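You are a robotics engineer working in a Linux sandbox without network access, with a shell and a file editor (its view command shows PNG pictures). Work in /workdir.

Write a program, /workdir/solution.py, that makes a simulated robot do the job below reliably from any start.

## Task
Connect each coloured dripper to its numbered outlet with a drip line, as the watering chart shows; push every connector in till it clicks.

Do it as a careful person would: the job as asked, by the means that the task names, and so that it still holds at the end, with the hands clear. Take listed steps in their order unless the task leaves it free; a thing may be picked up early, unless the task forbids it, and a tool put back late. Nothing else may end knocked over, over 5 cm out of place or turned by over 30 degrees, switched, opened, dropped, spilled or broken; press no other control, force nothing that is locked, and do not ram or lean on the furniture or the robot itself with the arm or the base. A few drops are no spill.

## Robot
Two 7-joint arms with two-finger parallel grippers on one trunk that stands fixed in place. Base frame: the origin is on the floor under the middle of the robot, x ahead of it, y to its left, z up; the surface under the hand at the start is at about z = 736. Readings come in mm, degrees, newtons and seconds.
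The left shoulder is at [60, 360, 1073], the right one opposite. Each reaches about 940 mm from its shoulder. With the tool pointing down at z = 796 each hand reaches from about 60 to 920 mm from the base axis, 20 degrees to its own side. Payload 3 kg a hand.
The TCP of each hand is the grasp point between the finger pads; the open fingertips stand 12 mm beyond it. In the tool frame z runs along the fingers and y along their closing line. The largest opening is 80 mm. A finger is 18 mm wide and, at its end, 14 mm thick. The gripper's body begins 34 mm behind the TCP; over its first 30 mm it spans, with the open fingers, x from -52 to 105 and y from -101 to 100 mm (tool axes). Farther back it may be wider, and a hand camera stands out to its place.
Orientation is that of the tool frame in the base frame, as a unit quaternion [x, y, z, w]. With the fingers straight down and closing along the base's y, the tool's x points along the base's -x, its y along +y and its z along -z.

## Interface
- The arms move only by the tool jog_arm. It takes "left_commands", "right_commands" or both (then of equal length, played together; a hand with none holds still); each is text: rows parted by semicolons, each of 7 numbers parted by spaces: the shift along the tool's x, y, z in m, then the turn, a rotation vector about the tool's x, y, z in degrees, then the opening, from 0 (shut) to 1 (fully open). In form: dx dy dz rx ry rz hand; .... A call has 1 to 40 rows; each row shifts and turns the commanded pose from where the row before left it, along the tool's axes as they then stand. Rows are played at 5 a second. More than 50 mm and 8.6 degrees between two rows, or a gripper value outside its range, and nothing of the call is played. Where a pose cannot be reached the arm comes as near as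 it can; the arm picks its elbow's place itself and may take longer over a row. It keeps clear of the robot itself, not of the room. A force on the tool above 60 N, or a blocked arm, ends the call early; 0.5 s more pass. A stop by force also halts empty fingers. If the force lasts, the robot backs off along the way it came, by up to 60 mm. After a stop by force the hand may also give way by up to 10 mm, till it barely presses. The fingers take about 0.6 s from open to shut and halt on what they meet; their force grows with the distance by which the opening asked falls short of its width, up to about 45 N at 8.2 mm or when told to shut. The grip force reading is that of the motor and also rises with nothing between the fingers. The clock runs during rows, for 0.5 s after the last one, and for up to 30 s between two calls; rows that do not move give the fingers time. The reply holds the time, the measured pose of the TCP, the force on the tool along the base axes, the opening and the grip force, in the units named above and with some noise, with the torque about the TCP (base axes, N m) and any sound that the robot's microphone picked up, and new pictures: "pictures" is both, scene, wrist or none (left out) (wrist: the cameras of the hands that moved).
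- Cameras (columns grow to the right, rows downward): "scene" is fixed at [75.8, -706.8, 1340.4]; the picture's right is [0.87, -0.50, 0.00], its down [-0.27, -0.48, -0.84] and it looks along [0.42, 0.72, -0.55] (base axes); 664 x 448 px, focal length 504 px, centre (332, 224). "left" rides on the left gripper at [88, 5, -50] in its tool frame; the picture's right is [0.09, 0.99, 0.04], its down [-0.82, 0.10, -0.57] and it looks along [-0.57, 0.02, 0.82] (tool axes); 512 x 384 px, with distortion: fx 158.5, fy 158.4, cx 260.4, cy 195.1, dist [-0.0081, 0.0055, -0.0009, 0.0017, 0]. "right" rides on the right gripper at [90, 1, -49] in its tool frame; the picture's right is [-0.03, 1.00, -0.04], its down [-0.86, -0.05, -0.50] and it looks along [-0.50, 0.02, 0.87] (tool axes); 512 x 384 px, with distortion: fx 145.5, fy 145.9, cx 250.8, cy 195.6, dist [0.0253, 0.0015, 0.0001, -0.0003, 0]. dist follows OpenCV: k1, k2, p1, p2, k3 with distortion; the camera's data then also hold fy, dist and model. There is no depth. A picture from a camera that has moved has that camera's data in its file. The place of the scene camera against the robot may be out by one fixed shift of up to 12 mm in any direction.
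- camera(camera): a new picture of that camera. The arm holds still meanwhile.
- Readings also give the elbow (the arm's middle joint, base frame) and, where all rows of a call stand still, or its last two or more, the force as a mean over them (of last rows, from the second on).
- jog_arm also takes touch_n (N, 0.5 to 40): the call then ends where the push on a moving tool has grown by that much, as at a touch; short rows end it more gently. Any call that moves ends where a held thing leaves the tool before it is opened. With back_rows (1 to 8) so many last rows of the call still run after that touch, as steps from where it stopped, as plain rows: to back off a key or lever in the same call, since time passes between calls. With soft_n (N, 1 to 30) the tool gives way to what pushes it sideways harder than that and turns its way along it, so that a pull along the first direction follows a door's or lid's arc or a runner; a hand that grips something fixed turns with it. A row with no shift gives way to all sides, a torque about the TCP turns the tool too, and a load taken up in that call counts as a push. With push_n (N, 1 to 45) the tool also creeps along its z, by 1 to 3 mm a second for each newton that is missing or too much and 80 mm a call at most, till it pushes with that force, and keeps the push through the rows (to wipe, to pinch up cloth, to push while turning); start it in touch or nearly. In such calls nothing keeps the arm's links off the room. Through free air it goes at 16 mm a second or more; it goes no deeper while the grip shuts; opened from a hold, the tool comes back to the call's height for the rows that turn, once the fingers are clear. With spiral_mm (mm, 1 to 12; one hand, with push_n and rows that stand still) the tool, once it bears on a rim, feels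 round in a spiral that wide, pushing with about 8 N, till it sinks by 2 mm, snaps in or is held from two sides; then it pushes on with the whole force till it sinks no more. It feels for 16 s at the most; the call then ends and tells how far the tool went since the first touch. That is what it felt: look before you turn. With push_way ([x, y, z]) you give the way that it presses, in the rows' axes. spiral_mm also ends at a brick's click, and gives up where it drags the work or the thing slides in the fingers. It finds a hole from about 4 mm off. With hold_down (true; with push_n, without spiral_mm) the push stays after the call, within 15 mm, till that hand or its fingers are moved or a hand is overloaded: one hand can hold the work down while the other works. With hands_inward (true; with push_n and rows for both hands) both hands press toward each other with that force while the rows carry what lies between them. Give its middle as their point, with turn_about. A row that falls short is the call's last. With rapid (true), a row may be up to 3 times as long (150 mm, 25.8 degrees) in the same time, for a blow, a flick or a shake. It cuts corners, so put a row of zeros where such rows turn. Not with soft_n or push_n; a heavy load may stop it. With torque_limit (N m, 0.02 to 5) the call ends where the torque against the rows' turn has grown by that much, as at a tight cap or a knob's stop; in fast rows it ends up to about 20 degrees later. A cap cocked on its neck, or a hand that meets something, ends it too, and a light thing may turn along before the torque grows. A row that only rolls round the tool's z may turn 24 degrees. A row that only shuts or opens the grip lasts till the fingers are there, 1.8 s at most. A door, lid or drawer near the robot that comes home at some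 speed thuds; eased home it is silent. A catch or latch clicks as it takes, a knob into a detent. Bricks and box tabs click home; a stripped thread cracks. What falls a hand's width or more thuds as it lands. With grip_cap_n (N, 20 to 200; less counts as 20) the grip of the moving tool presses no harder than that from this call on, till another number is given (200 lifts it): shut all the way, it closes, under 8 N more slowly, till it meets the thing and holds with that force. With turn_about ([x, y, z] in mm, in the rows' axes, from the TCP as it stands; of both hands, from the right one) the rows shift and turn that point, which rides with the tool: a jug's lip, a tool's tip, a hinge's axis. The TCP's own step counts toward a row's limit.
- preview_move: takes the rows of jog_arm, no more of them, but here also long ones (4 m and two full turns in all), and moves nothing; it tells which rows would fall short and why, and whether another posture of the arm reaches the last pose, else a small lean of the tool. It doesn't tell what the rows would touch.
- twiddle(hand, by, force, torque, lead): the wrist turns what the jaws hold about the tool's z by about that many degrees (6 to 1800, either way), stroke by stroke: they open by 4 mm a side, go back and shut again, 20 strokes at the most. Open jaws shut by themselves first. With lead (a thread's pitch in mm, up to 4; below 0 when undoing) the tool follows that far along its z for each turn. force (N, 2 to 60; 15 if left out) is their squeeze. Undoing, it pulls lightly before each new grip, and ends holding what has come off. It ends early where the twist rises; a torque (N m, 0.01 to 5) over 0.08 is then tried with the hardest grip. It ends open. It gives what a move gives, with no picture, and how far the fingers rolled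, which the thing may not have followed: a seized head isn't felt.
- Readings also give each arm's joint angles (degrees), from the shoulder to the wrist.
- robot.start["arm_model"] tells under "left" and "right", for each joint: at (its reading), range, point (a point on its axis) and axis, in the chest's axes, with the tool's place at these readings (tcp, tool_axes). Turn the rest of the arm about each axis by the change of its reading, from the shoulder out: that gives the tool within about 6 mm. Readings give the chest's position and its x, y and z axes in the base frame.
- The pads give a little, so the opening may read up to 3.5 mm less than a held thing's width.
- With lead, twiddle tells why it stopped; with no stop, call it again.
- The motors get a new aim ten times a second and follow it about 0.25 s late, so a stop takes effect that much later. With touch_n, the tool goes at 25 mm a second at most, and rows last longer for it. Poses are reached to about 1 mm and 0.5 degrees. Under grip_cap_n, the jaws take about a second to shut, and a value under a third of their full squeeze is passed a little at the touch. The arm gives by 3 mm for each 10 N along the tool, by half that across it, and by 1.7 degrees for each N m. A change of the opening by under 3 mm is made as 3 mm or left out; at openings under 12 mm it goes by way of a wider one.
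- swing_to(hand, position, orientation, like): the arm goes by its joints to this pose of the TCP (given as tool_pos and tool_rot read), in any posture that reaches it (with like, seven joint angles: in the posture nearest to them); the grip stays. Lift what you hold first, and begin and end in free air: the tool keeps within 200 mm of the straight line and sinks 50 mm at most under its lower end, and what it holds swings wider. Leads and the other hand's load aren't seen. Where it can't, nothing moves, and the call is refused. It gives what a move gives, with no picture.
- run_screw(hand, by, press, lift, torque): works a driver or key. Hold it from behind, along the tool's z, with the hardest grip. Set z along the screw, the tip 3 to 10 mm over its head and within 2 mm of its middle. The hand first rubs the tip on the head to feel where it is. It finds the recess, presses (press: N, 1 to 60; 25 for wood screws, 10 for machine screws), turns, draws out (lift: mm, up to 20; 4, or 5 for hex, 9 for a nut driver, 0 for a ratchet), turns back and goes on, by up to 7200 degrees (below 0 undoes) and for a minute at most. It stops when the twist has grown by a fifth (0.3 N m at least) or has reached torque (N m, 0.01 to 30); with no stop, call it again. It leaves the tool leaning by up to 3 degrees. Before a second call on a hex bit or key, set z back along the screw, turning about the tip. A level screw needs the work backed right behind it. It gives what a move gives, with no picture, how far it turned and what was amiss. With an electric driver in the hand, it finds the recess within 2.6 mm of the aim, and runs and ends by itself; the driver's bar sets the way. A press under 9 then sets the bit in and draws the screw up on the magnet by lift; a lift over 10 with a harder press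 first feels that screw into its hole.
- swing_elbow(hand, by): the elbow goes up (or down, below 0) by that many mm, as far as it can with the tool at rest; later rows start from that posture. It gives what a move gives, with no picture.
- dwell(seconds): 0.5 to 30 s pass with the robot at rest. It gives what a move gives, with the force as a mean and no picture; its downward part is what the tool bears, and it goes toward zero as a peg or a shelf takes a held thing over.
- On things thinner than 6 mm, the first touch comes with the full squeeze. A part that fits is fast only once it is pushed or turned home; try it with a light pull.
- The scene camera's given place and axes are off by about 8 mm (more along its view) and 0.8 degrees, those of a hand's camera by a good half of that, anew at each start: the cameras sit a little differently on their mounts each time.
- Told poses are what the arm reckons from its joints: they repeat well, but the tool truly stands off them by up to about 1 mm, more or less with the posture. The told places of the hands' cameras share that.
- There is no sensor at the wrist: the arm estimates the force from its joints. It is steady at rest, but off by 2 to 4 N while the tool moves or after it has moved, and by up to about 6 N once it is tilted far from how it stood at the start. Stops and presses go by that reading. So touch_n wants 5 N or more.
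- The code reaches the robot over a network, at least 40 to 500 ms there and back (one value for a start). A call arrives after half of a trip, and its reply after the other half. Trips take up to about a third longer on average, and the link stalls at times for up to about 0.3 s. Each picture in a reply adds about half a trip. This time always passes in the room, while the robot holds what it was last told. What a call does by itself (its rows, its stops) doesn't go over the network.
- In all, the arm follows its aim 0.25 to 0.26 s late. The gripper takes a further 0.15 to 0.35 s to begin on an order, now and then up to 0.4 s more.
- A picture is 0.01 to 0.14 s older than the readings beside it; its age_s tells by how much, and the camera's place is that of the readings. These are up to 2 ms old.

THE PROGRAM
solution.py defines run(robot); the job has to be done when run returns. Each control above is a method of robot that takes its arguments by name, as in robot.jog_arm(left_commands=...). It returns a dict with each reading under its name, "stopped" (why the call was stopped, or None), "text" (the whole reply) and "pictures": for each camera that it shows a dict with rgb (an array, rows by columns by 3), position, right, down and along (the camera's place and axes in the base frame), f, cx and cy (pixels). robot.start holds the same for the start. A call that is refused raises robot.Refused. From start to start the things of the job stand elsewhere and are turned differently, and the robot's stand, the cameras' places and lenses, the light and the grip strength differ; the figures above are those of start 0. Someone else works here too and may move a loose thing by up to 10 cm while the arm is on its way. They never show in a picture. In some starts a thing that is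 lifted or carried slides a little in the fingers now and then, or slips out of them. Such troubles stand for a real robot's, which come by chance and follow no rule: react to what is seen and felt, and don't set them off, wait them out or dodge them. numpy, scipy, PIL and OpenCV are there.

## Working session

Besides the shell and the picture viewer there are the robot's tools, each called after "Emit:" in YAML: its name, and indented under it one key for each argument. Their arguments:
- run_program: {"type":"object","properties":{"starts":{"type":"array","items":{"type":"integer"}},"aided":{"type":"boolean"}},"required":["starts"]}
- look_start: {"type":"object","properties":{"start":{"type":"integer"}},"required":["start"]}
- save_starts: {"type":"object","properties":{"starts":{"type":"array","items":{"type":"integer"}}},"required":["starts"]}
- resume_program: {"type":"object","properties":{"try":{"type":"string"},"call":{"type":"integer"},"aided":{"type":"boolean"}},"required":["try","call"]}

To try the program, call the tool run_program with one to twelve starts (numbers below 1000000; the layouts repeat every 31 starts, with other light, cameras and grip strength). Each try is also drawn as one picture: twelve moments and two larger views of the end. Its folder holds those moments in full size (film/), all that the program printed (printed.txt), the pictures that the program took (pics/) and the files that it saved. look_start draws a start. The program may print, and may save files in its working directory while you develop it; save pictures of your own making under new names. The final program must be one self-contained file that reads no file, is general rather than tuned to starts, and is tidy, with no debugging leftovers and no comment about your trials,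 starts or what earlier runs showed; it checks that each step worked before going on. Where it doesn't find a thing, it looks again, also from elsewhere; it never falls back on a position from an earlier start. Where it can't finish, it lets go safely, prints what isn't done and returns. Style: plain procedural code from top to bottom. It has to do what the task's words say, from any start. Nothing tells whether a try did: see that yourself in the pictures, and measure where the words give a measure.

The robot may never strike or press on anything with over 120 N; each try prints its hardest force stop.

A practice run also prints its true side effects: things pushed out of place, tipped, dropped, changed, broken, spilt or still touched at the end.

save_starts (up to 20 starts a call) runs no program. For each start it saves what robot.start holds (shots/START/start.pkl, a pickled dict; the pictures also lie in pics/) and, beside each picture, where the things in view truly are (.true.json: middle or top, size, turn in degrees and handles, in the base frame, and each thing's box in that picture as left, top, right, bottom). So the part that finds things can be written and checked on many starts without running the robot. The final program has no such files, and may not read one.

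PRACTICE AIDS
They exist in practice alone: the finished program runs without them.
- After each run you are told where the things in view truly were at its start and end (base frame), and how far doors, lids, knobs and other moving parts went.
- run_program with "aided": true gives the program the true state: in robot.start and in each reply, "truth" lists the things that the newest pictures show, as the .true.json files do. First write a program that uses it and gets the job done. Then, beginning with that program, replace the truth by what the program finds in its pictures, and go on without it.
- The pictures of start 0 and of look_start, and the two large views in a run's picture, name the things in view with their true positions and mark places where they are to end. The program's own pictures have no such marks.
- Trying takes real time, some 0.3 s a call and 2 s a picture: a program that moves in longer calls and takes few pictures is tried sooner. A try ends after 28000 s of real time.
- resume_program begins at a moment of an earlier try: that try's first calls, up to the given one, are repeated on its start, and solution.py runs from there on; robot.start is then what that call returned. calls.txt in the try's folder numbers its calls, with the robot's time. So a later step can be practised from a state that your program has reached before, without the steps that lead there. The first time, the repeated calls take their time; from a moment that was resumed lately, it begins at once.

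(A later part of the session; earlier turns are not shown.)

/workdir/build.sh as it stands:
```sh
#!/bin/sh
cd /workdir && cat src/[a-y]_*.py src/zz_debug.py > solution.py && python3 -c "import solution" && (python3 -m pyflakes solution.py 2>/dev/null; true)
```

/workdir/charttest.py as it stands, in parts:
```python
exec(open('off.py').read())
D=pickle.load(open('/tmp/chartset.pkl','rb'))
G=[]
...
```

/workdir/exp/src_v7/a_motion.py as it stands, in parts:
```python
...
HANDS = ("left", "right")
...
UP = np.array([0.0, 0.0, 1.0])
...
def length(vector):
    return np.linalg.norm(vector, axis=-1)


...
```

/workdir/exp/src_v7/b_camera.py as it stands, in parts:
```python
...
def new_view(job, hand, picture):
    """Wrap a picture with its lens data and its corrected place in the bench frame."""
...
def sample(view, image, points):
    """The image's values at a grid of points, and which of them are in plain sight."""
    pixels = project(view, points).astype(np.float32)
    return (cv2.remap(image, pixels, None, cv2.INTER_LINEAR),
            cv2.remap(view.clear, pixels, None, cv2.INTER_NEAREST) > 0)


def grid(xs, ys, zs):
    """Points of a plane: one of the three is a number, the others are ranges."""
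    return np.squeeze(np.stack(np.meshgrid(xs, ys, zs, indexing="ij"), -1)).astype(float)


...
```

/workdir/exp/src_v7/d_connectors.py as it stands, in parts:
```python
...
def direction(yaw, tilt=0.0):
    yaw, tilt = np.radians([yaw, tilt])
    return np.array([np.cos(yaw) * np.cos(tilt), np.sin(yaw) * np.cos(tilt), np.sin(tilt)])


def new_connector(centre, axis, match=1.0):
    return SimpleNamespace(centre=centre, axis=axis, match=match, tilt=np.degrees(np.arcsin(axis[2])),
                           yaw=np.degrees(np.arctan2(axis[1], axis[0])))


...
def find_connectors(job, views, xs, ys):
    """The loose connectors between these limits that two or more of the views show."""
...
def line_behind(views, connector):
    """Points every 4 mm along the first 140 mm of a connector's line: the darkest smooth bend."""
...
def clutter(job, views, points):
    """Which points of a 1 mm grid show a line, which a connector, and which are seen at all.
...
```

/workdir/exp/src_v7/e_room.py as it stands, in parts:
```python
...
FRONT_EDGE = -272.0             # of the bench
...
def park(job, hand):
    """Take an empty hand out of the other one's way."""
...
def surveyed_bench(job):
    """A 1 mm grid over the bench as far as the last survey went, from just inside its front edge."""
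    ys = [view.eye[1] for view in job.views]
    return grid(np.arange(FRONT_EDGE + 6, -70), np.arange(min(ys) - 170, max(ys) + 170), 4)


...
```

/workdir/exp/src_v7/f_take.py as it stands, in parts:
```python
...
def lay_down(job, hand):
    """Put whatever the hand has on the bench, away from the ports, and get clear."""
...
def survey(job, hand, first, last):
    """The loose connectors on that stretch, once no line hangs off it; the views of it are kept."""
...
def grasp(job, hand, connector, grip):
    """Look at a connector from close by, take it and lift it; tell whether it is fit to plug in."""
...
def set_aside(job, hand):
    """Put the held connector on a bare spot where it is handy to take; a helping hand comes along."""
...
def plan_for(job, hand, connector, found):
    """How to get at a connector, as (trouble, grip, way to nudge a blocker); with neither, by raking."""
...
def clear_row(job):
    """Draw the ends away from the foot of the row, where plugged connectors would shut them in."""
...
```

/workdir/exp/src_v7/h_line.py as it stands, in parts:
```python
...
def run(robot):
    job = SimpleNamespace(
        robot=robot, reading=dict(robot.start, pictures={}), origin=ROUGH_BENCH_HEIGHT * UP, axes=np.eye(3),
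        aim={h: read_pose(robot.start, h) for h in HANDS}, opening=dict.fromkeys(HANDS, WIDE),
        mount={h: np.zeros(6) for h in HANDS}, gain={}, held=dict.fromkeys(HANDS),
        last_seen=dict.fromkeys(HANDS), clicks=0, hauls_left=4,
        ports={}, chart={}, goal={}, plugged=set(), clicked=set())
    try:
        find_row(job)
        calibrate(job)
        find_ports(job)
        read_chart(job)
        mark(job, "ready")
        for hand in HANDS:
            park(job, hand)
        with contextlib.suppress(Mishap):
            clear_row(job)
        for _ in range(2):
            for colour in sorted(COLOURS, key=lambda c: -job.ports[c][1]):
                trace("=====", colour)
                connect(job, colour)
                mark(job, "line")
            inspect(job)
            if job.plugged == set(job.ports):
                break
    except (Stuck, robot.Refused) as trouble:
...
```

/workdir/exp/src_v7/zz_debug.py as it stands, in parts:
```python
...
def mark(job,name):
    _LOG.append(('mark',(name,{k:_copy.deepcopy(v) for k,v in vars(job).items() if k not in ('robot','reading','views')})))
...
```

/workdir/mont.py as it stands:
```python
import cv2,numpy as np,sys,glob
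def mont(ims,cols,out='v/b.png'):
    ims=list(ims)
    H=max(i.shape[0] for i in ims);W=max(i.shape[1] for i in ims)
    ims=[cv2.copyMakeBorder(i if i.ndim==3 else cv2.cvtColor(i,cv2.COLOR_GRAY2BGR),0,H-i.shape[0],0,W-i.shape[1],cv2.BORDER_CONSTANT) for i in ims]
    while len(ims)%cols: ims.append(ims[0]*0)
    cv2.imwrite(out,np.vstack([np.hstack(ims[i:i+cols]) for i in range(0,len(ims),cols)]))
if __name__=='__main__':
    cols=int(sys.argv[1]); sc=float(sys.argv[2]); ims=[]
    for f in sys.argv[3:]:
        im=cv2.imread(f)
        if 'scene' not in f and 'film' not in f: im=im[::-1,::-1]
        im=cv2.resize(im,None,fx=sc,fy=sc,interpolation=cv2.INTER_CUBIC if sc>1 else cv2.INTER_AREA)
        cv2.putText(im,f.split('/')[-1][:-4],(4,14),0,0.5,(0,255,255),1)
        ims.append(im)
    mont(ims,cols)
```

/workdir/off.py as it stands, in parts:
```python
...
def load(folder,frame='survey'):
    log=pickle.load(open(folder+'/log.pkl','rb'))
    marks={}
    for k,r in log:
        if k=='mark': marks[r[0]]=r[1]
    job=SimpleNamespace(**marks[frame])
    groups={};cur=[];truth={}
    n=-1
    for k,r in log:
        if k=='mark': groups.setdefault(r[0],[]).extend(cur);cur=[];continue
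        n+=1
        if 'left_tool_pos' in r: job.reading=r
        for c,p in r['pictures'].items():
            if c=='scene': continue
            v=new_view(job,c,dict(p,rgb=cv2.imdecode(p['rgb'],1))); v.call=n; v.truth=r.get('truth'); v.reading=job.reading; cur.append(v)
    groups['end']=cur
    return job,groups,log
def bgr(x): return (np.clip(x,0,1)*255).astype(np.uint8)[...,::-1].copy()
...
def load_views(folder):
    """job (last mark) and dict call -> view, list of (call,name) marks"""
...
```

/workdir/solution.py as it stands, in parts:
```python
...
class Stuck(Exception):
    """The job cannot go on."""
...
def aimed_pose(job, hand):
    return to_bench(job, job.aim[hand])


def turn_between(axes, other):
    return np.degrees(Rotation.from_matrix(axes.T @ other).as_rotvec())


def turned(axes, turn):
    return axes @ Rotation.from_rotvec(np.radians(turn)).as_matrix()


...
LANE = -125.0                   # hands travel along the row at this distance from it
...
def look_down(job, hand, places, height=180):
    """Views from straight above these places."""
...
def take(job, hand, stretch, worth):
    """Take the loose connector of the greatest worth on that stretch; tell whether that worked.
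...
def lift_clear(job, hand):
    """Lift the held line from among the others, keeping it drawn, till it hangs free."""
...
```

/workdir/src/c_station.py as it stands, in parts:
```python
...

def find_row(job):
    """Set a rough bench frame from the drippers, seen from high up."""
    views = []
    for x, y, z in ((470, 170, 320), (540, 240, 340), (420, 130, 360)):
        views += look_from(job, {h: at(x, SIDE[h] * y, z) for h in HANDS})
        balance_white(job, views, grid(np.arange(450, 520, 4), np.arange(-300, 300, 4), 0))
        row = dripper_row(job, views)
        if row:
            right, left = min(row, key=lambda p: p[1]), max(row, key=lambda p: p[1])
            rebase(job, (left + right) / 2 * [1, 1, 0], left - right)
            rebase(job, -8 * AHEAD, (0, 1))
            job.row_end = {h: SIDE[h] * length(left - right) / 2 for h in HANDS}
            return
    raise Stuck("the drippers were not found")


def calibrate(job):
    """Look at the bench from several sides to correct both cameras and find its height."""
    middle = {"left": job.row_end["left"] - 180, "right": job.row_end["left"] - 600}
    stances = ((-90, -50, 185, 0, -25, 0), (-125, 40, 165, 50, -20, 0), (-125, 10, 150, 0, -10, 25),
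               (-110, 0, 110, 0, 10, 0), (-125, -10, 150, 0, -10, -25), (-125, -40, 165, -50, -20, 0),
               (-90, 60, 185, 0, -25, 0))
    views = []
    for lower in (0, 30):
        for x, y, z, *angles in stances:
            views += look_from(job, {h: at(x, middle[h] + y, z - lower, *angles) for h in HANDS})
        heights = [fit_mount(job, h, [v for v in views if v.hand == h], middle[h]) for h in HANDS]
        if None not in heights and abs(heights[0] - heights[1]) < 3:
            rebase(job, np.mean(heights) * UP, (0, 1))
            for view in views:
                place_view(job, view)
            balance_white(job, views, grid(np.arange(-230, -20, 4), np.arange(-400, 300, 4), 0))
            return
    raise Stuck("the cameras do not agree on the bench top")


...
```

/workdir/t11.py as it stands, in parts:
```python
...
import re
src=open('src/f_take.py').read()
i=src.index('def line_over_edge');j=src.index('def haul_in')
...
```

```bash
cd /workdir && sed -n '151,230p' src/d_connectors.py; ls shots/25 shots/25/pics; python3 - <<'EOF'
import json,glob
for f in glob.glob('shots/25/pics/*scene*.true.json'):
    j=json.load(open(f)); j=j if isinstance(j,list) else j.get('things',j)
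    print([t for t in j if t['name']=='drip line'][1]); print({t['name'] for t in j})
EOF
```

```text
def seated(job, port):
    """A connector as it sits when pushed home in this port."""
    return new_connector(job.ports[port] - 11.5 * AHEAD, AHEAD)


def darkness(views, points):
    """How dark these points are against the bench around them, from 0 to 1."""
    middle = points.reshape(-1, 3).mean(0)
    around = grid(middle[0] + np.arange(-60, 40, 4), middle[1] + np.arange(-60, 60, 4), 0)
    total, count = 0.0, 1e-6
    for view in views:
        bench, bench_ok = sample(view, view.rgb.max(2), around)
        bright, ok = sample(view, view.rgb.max(2), points)
        if bench_ok.any():
            total = total + ok * np.clip((0.85 - bright / np.percentile(bench[bench_ok], 65)) / 0.45, 0, 1)
            count = count + ok
    return total / count


def line_behind(views, connector):
    """Points every 4 mm along the first 140 mm of a connector's line: the darkest smooth bend."""
    steps = np.arange(1, 36) / 35
    shapes = np.array(list(itertools.product((-6, 0, 6), range(-150, 151, 10), range(-100, 101, 10))))
    headings = np.radians(connector.yaw + 180 + shapes @ [steps ** 0, steps, steps ** 2 - steps])
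    tail = (connector.centre - 22 * connector.axis) * [1, 1, 0] + [0, 0, 4]
    points = tail + 4 * np.cumsum(np.stack([np.cos(headings), np.sin(headings), 0 * headings], -1), 1)
    score = np.average(darkness(views, points), 1, 1.5 - steps) - np.abs(shapes).sum(1) / 1500
    return points[score.argmax()]


def clutter(job, views, points):
    """Which points of a 1 mm grid show a line, which a connector, and which are seen at all.

    The gaps between the planks are dark too, but too thin to count as lines.
    """
    lines, orange, seen = np.zeros((3, *points.shape[:2]), bool)
    for view in views:
        bright, ok = sample(view, view.rgb.max(2), points)
        ok &= length((points - view.eye)[..., :2]) < 0.8 * view.eye[2]
        if ok.any():
            bright = np.where(ok, bright, np.median(bright[ok]))
            bench = cv2.medianBlur((255 * bright).astype(np.uint8), 71) / 255
            tinted = cv2.dilate(sample(view, orange_of(job, view), points)[0], np.ones((3, 3))) > 0.3
            lines |= ok & (blur((1 - bright / (bench + 1e-3)) * ~tinted, 2) > 0.33)
            orange |= ok & tinted
            seen |= ok
    return ndimage.binary_opening(lines, np.ones((2, 2))), orange, seen


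def crowding(job, views, connector):
    """0 if no line lies where the fingers come down, 1 if one does, 2 if one would be pinched."""
    along, across = np.meshgrid(np.arange(-60, 61), np.arange(-60, 61))
    lines, _, _ = clutter(job, views, connector.centre - 4 * UP + along[..., None] * direction(connector.yaw)
                          + across[..., None] * direction(connector.yaw + 90))
    between = lines[(np.abs(along - 4) < 18) & (np.abs(across) < 14)].sum()
    under = lines[(np.abs(along + 2) < 12) & (np.abs(np.abs(across) - 20) < 7)].sum()
    return 2 if between + min(under, 25) > 60 else int(under > 15)


shots/25:
pics
start.pkl

shots/25/pics:
000_left.json
000_left.png
000_left.true.json
000_right.json
000_right.png
000_right.true.json
000_scene.json
000_scene.png
000_scene.true.json
{'name': 'drip line', 'centre': [413.0, 1.0, 737.0], 'corners': [[332.0, 227.0, 743.0], [411.0, -242.0, 741.0], [411.0, -242.0, 741.0], [332.0, 227.0, 743.0]], 'top_z': 743.0, 'box': [212, 255, 424, 321]}
{'line connector', 'potted aster', 'drip line'}
```

```bash
cd /workdir && cat > layouts.py <<'EOF'
exec(open('off.py').read())
D=pickle.load(open('/tmp/chartset.pkl','rb'))
F={s%31:(v[2],v[0]) for s,v in D.items()}; del D
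ims=[]
for L in sorted(F):
    f,job=F[L]; log=pickle.load(open(f,'rb')); V=[]
    for k,r in log[:14]:
        if k=='reply' and ('calibrate' in r.get('who',[]) or 'find_row' in r.get('who',[])):
            job.reading=r
            V+=[new_view(job,c,dict(p,rgb=cv2.imdecode(p['rgb'],1))) for c,p in r['pictures'].items() if c!='scene']
    P=grid(np.arange(30,-320,-2.0),np.arange(520,-460,-2.0),5); out=np.zeros((*P.shape[:2],3),np.float32); best=np.full(P.shape[:2],1e9)
    for v in V:
        c,ok=sample(v,v.rgb*job.gain[v.hand].astype('f'),P); d=np.where(ok,length(P-v.eye)**3/v.eye[2]**2,1e10); m=d<best
        out[m]=c[m]*0.55/np.median(c[ok]); best[m]=d[m]
    im=bgr(out); cv2.putText(im,str(L),(3,16),0,.6,(0,255,255),2); ims.append(im)
print(sorted(F))
while len(ims)%4: ims.append(ims[0]*0)
cv2.imwrite('/tmp/lay.png',np.vstack([np.hstack(ims[k:k+4]) for k in range(0,len(ims),4)]))
EOF
python3 layouts.py
```

```text
[0, 1, 2, 3, 4, 5, 6, 7, 8, 9, 10, 11, 12, 13, 14, 15, 16, 17, 18, 19, 20, 21, 22, 23, 24, 25, 26, 27, 28, 29, 30]
```

View /tmp/lay.png

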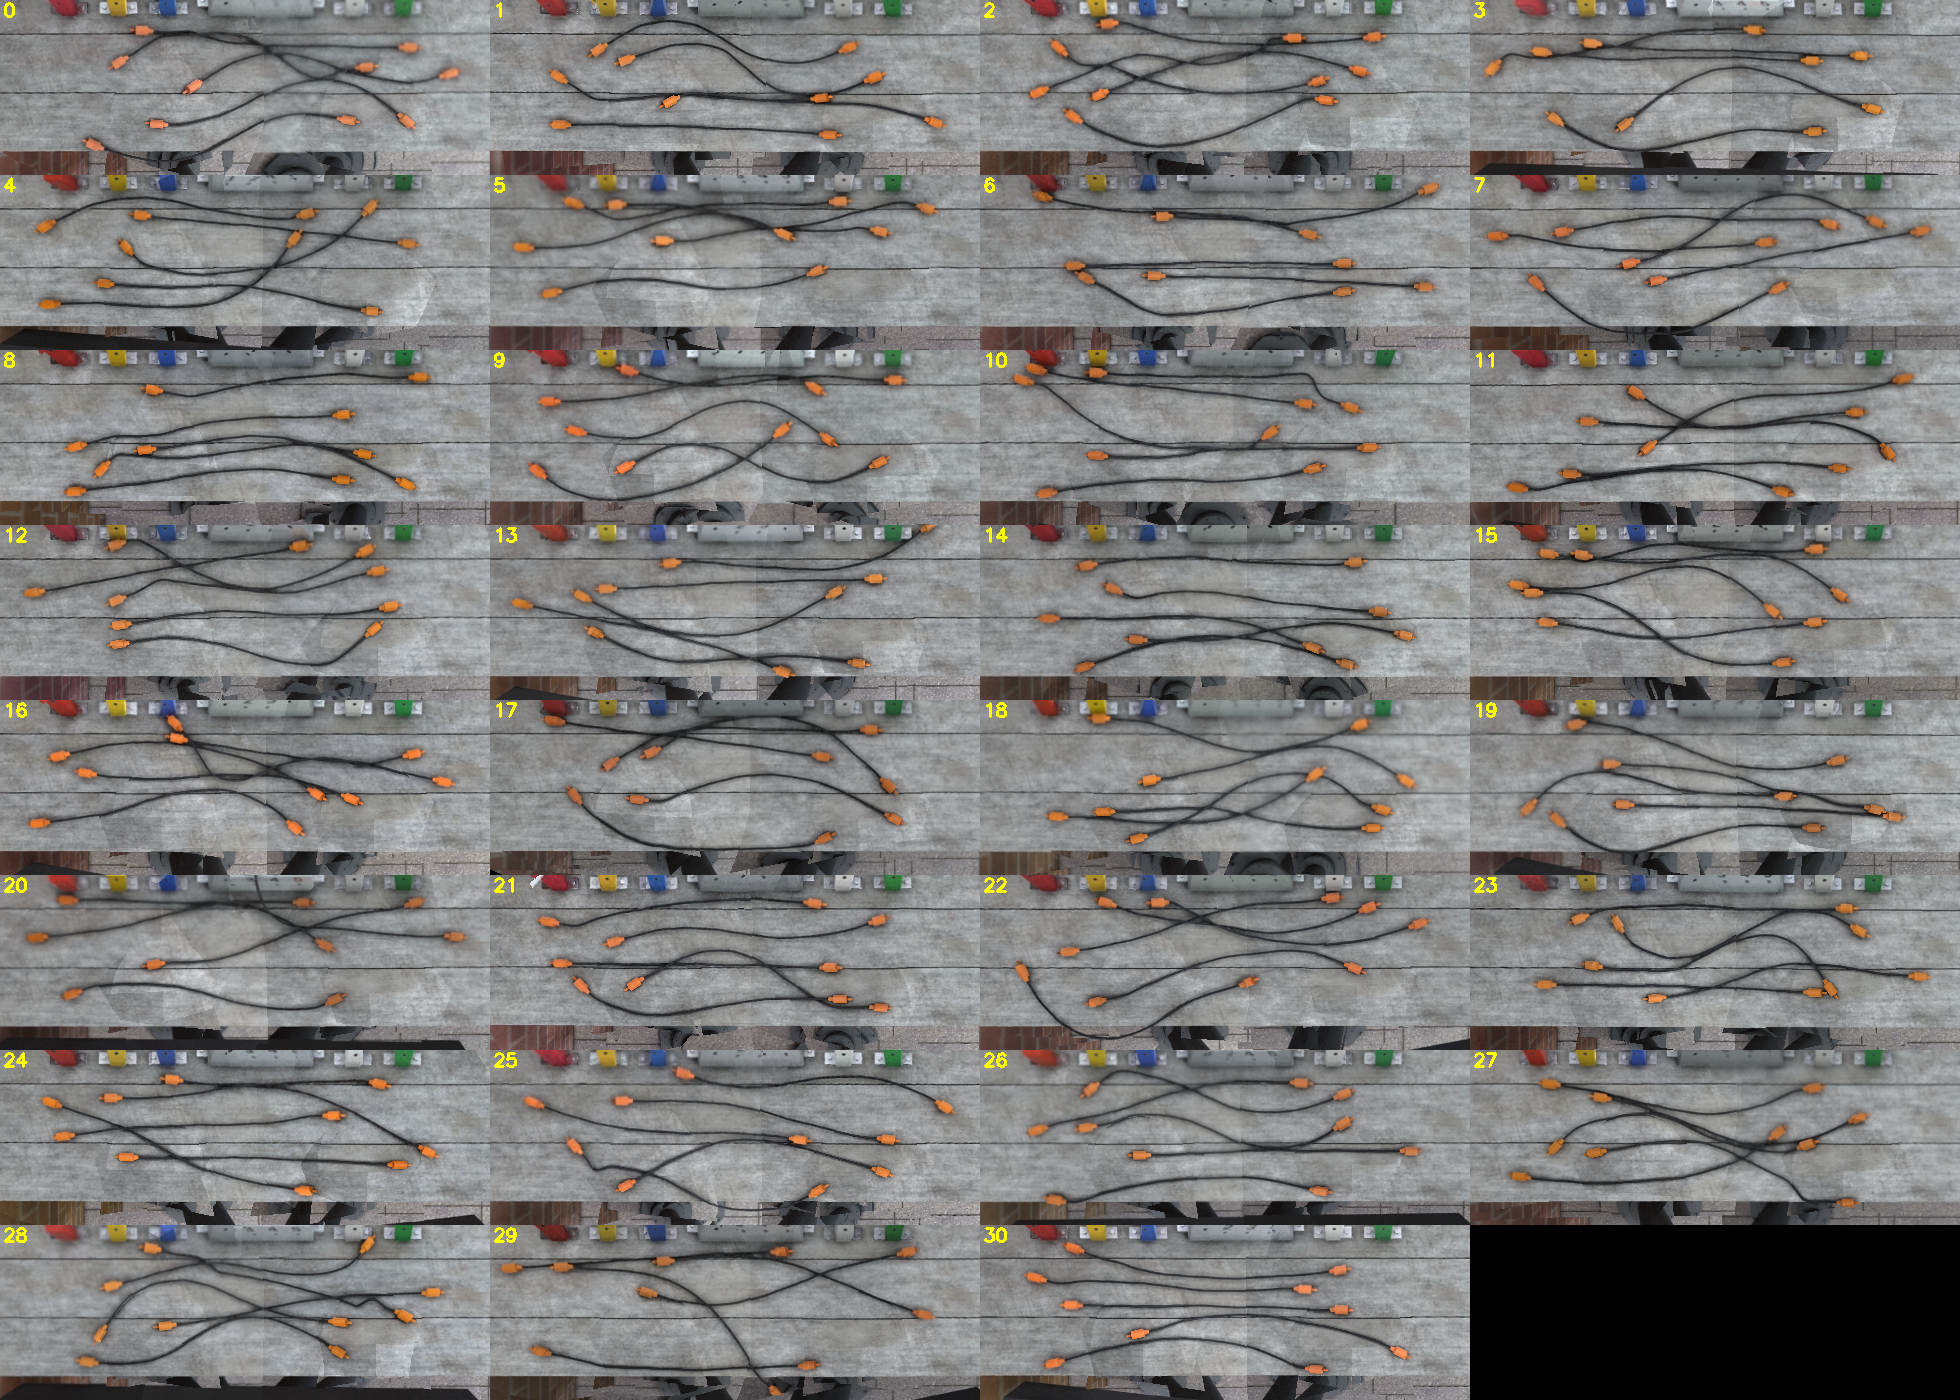

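```bash
cd /workdir && ./build.sh && cat >> solution.py <<'EOF'

def _resume(robot, folder, call):
    log=_pickle.load(open('/workdir/'+folder+'/log.pkl','rb')); n=-1; state=None
    for k,r in log:
        if k=='reply': n+=1
        elif n<=call: state=r[1]
    job=SimpleNamespace(**state, robot=robot, reading=dict(robot.start,pictures={}))
    robot.start=dict(log[0][1])
    return job
_carry=carry
_FILM=[]
def _film(job):
    r=job.robot.camera(camera='scene'); _FILM.append(np.asarray(r['pictures']['scene']['rgb'])[150:420,120:520,::-1])
def _run(robot):
    job=_resume(robot,'runs/038_start335',309)
    take(job,'right',(-400,-300),lambda c: 0 if abs(c.centre[1]+350)<20 else None)
    def carry2(job,ways,touch=13):
        goal=ways['right'][0]; p,a=aimed_pose(job,'right'); t=turn_between(a,goal[1])
        for k in range(1,6):
            _carry(job,{'right':[(p+(goal[0]-p)*k/5,turned(a,t*k/5))]}); _film(job)
    globals()['carry']=carry2
    _film(job); lift_clear(job,'right')
    cv2.imwrite('lift.png',np.vstack([np.hstack(_FILM[k:k+4]) for k in range(0,16,4)]))
EOF
python3 -c "import solution"; ls exp | head -40
```

```text
base.py
e1.py
e2.py
e3.py
e4.py
e5.py
e6.py
elbow.py
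final_v1.py
final_v2.py
inject.py
press.py
src_v1
src_v2
src_v3
src_v4
src_v5
src_v6
src_v7
state_021_start65.pkl
state_022_start50.pkl
state_023_start58.pkl
state_024_start82.pkl
```

Emit:
resume_program:
  try: "038_start335"
  call: 309
  aided: true

```text
start 335: the program ran to its end; ended at 824 s after 46 calls; force stops 0; side effects: drip line1 a on the floor; drip line0 b is still touched; picture: runs/039_start335/film.png
truly, at the start (base frame, mm): drip line middle [327.0, 108.0, 735.0]; line connector middle [386.0, 353.0, 742.0], turned -59.0 degrees; line connector middle [354.0, -142.0, 741.0], turned -149.0 degrees; drip line middle [412.0, 1.0, 737.0]; line connector middle [320.0, 243.0, 742.0], turned 6.0 degrees; line connector middle [404.0, -262.0, 741.0], turned 165.0 degrees; drip line middle [443.0, 176.0, 736.0]; line connector middle [463.0, 444.0, 741.0], turned -14.0 degrees; line connector middle [450.0, -94.0, 741.0], turned 179.0 degrees; drip line middle [567.0, -112.0, 736.0]; line connector middle [555.0, 154.0, 741.0], turned -11.0 degrees; line connector middle [548.0, -373.0, 741.0], turned 154.0 degrees; drip line middle [492.0, 0.0, 736.0]; line connector middle [487.0, 269.0, 741.0], turned 9.0 degrees; line connector middle [467.0, -268.0, 741.0], turned 177.0 degrees; potted aster middle [649.0, 318.0, 821.0], turned -75.0 degrees
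truly, at the end (base frame, mm): drip line middle [475.0, -92.0, 1084.0]; line connector middle [483.0, -86.0, 824.0], turned 9.0 degrees; line connector middle [521.0, -85.0, 1336.0], turned -157.0 degrees; drip line middle [345.0, -146.0, 13.0]; drip line middle [444.0, 128.0, 751.0]; line connector middle [543.0, 305.0, 773.0], turned -83.0 degrees; line connector middle [580.0, -18.0, 773.0], turned -84.0 degrees; drip line middle [567.0, -112.0, 736.0]; line connector middle [555.0, 154.0, 741.0], turned -11.0 degrees; line connector middle [548.0, -373.0, 741.0], turned 154.0 degrees; drip line middle [438.0, 219.0, 749.0]; line connector middle [532.0, 404.0, 773.0], turned -83.0 degrees; line connector middle [571.0, 61.0, 773.0], turned -87.0 degrees; potted aster middle [654.0, 425.0, 820.0], turned -120.0 degrees; potted aster middle [649.0, 318.0, 821.0], turned -75.0 degrees; potted aster middle [663.0, 215.0, 830.0], turned -39.0 degrees
```

```bash
cd /workdir && python3 final.py && ls runs/039_start335 && grep -E "thud|halted" runs/039_start335/trace.txt | cut -c1-150
```

```text
1651 lines; long: [] []
calls.txt
film
film.png
lift.png
log.pkl
pics
printed.txt
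solution.py
trace.txt
#40 t816.5    .. (carry2 carry) (heard: thud, thud)
```

View /workdir/runs/039_start335/lift.png

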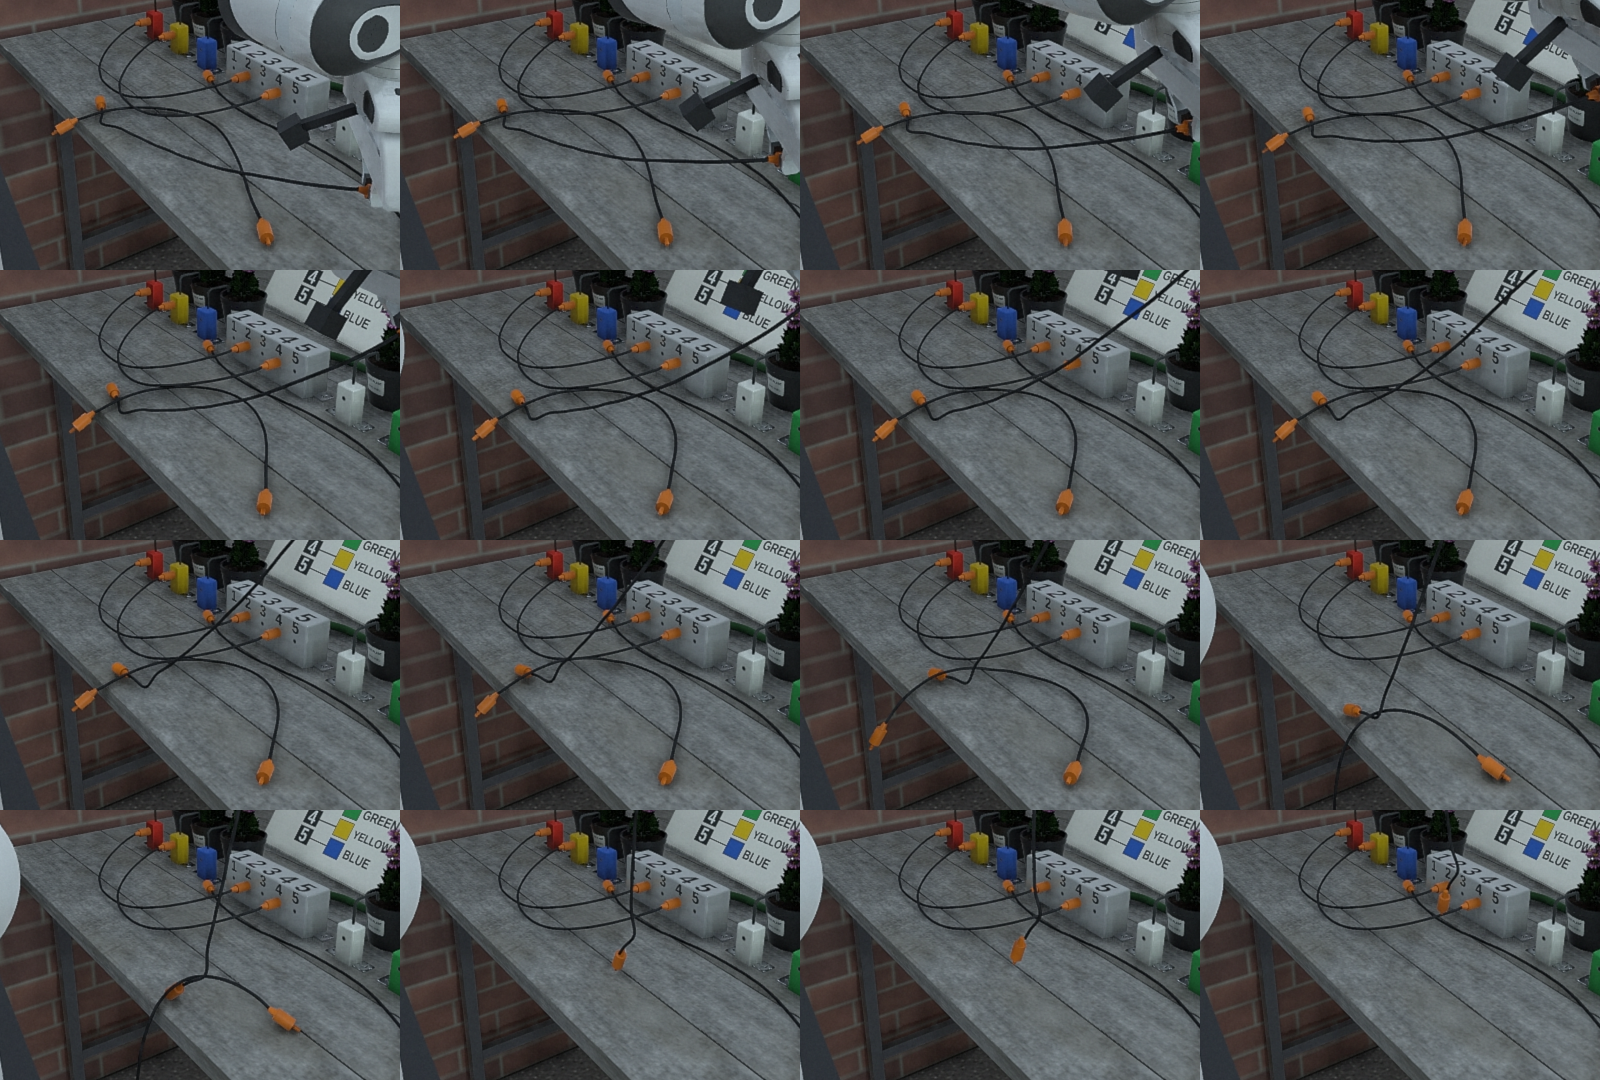

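```bash
cd /workdir && cp -r src exp/src_v8 && python3 - <<'EOF'
s=open('src/f_take.py').read().rstrip('\n')+'''


def imperilled(job, connector):
    """Tell whether an end points at the front edge from close by, and its line lies across another."""
    if connector.centre[0] + 60 * connector.axis[0] > FRONT_EDGE + 25:
        return False
    points, own = surveyed_bench(job), line_behind(job.views, connector)
    gaps = length(points[clutter(job, job.views, points)[0]][:, None] - own)
    beside = gaps.min(1)[gaps.argmin(1) < len(own) - 1]
    trace("  near edge", connector.centre, connector.yaw, np.sum((8 < beside) & (beside < 20)))
    return np.sum((8 < beside) & (beside < 20)) > 80


def clear_edge(job):
    """Move inward any far end that the line under it would sweep off the bench when it is lifted."""
    for _ in range(3):
        try:
            found = survey(job, "left", job.limit["left"] - 40, 100)
            plans = [(c, plan_for(job, "left", c, found)[1]) for c in found if imperilled(job, c)]
            connector, grip = next((plan for plan in plans if plan[1]), (None, None))
            if not grip:
                break
            job.failed_at.append(connector.centre)
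            grasp(job, "left", connector, grip)
            set_aside(job, "left")
        except Mishap as mishap:
            print(mishap)
            lay_down(job, "left")
    park(job, "left")


'''
open('src/f_take.py','w').write(s)
s=open('src/h_line.py').read()
s=s.replace('''        with contextlib.suppress(Mishap):
            clear_row(job)
''','''        clear_edge(job)
        with contextlib.suppress(Mishap):
            clear_row(job)
''').replace("last_seen=dict.fromkeys(HANDS), clicks=0,","last_seen=dict.fromkeys(HANDS), failed_at=[], clicks=0,")
open('src/h_line.py','w').write(s)
EOF
cat > edgetest.py <<'EOF'
exec(open('off.py').read())
D=pickle.load(open('/tmp/chartset.pkl','rb'))
F={s%31:(v[2],v[0]) for s,v in D.items()}; del D
def trace(*a): print('   ',L,*a[1:2],round(a[2]),a[3])
for L in sorted(F):
    f,job=F[L]; log=pickle.load(open(f,'rb')); V=[]
    for k,r in log[:14]:
        if k=='reply' and 'calibrate' in r.get('who',[]):
            job.reading=r
            V+=[new_view(job,c,dict(p,rgb=cv2.imdecode(p['rgb'],1))) for c,p in r['pictures'].items() if c=='left']
    job.views=[V[0],V[1],V[5],V[6]]
    for c in find_connectors(job,job.views,(FRONT_EDGE-63,-190),(0,500)): imperilled(job,c)
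EOF
python3 edgetest.py
python3 - <<'EOF'
exec(open('off.py').read())
job,V,marks,R=load_views('runs/038_start335')
c=new_connector(np.array([-251.1,-137.,7.4]),direction(-62.2))
along, across = np.meshgrid(np.arange(-60, 61), np.arange(-60, 61))
P=c.centre - 4 * UP + along[..., None] * direction(c.yaw)+ across[..., None] * direction(c.yaw + 90)
vs=[V[291],V[292]]
lines,_,_=clutter(job,vs,P)
ims=[bgr(sample(v,v.rgb,P)[0]) for v in vs]; m=ims[0].copy(); m[lines]=(0,255,0); cv2.rectangle(m,(46,46),(82,74),(0,0,255))
cv2.imwrite('/tmp/crowd.png',cv2.resize(np.hstack(ims+[m]),None,fx=2.5,fy=2.5))
EOF
```

```text
    3 [-217.6  212.4    6.7] 128 31
    8 [-250.5  369.8    7.6] 97 11
    8 [-207.   316.8    7.3] 135 103
    10 [-253.6  387.2    7.7] 101 31
    14 [-252.3  311.5    7.7] 110 130
    18 [-245.7  207.     7.3] 106 443
    24 [-334.5  365.2   25.7] -10 0
    25 [-240.1  248.6    7.6] 120 252
    26 [-267.7  369.1    7.8] 80 50
    30 [-244.2  372.3    7.8] 106 0
```

View /tmp/crowd.png

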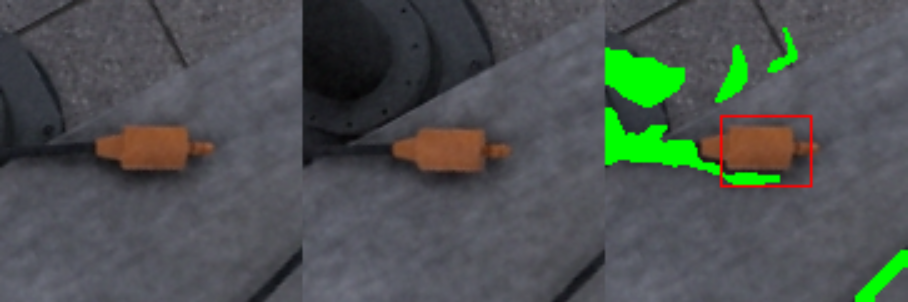

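```bash
cd /workdir && python3 - <<'EOF'
s=open('src/f_take.py').read()
i=s.index('def imperilled(')
s=s[:i]+'''def imperilled(job, connector):
    """Tell whether an end points at the front edge from close by, and its line lies across another."""
    if connector.axis[0] > 0 or connector.centre[0] + 40 * connector.axis[0] > FRONT_EDGE + 25:
        return False
    points, own = surveyed_bench(job), line_behind(job.views, connector)
    gaps = length(points[clutter(job, job.views, points)[0]][:, None] - own)
    beside = gaps.min(1)[gaps.argmin(1) < len(own) - 1]
    trace("  near edge", connector.centre, connector.yaw, np.sum((8 < beside) & (beside < 20)))
    return np.sum((8 < beside) & (beside < 20)) > 80


def clear_edge(job):
    """Move inward any left end that would be swept off the bench when the line under it is lifted."""
    for _ in range(3):
        job.views = look_down(job, "left", [(-150, y) for y in np.linspace(job.row_end["left"], 140, 3)])
        found = find_connectors(job, job.views, (FRONT_EDGE - 35, LANE), (60, job.limit["left"]))
        grips = [(c, plan_for(job, "left", c, found)[1]) for c in found if imperilled(job, c)]
        grips = [(connector, grip) for connector, grip in grips if grip]
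        mark(job, "edge")
        if not grips:
            break
        job.failed_at.append(grips[0][0].centre)
        try:
            grasp(job, "left", *grips[0])
            set_aside(job, "left")
        except Mishap as mishap:
            print(mishap)
            lay_down(job, "left")
    park(job, "left")


'''
open('src/f_take.py','w').write(s)
EOF
./build.sh; cat >> solution.py <<'EOF'

def clear_row(job):
    raise Stuck("experiment: opening stages only")
EOF
python3 -c "import solution"
```

```text
(no output)
```

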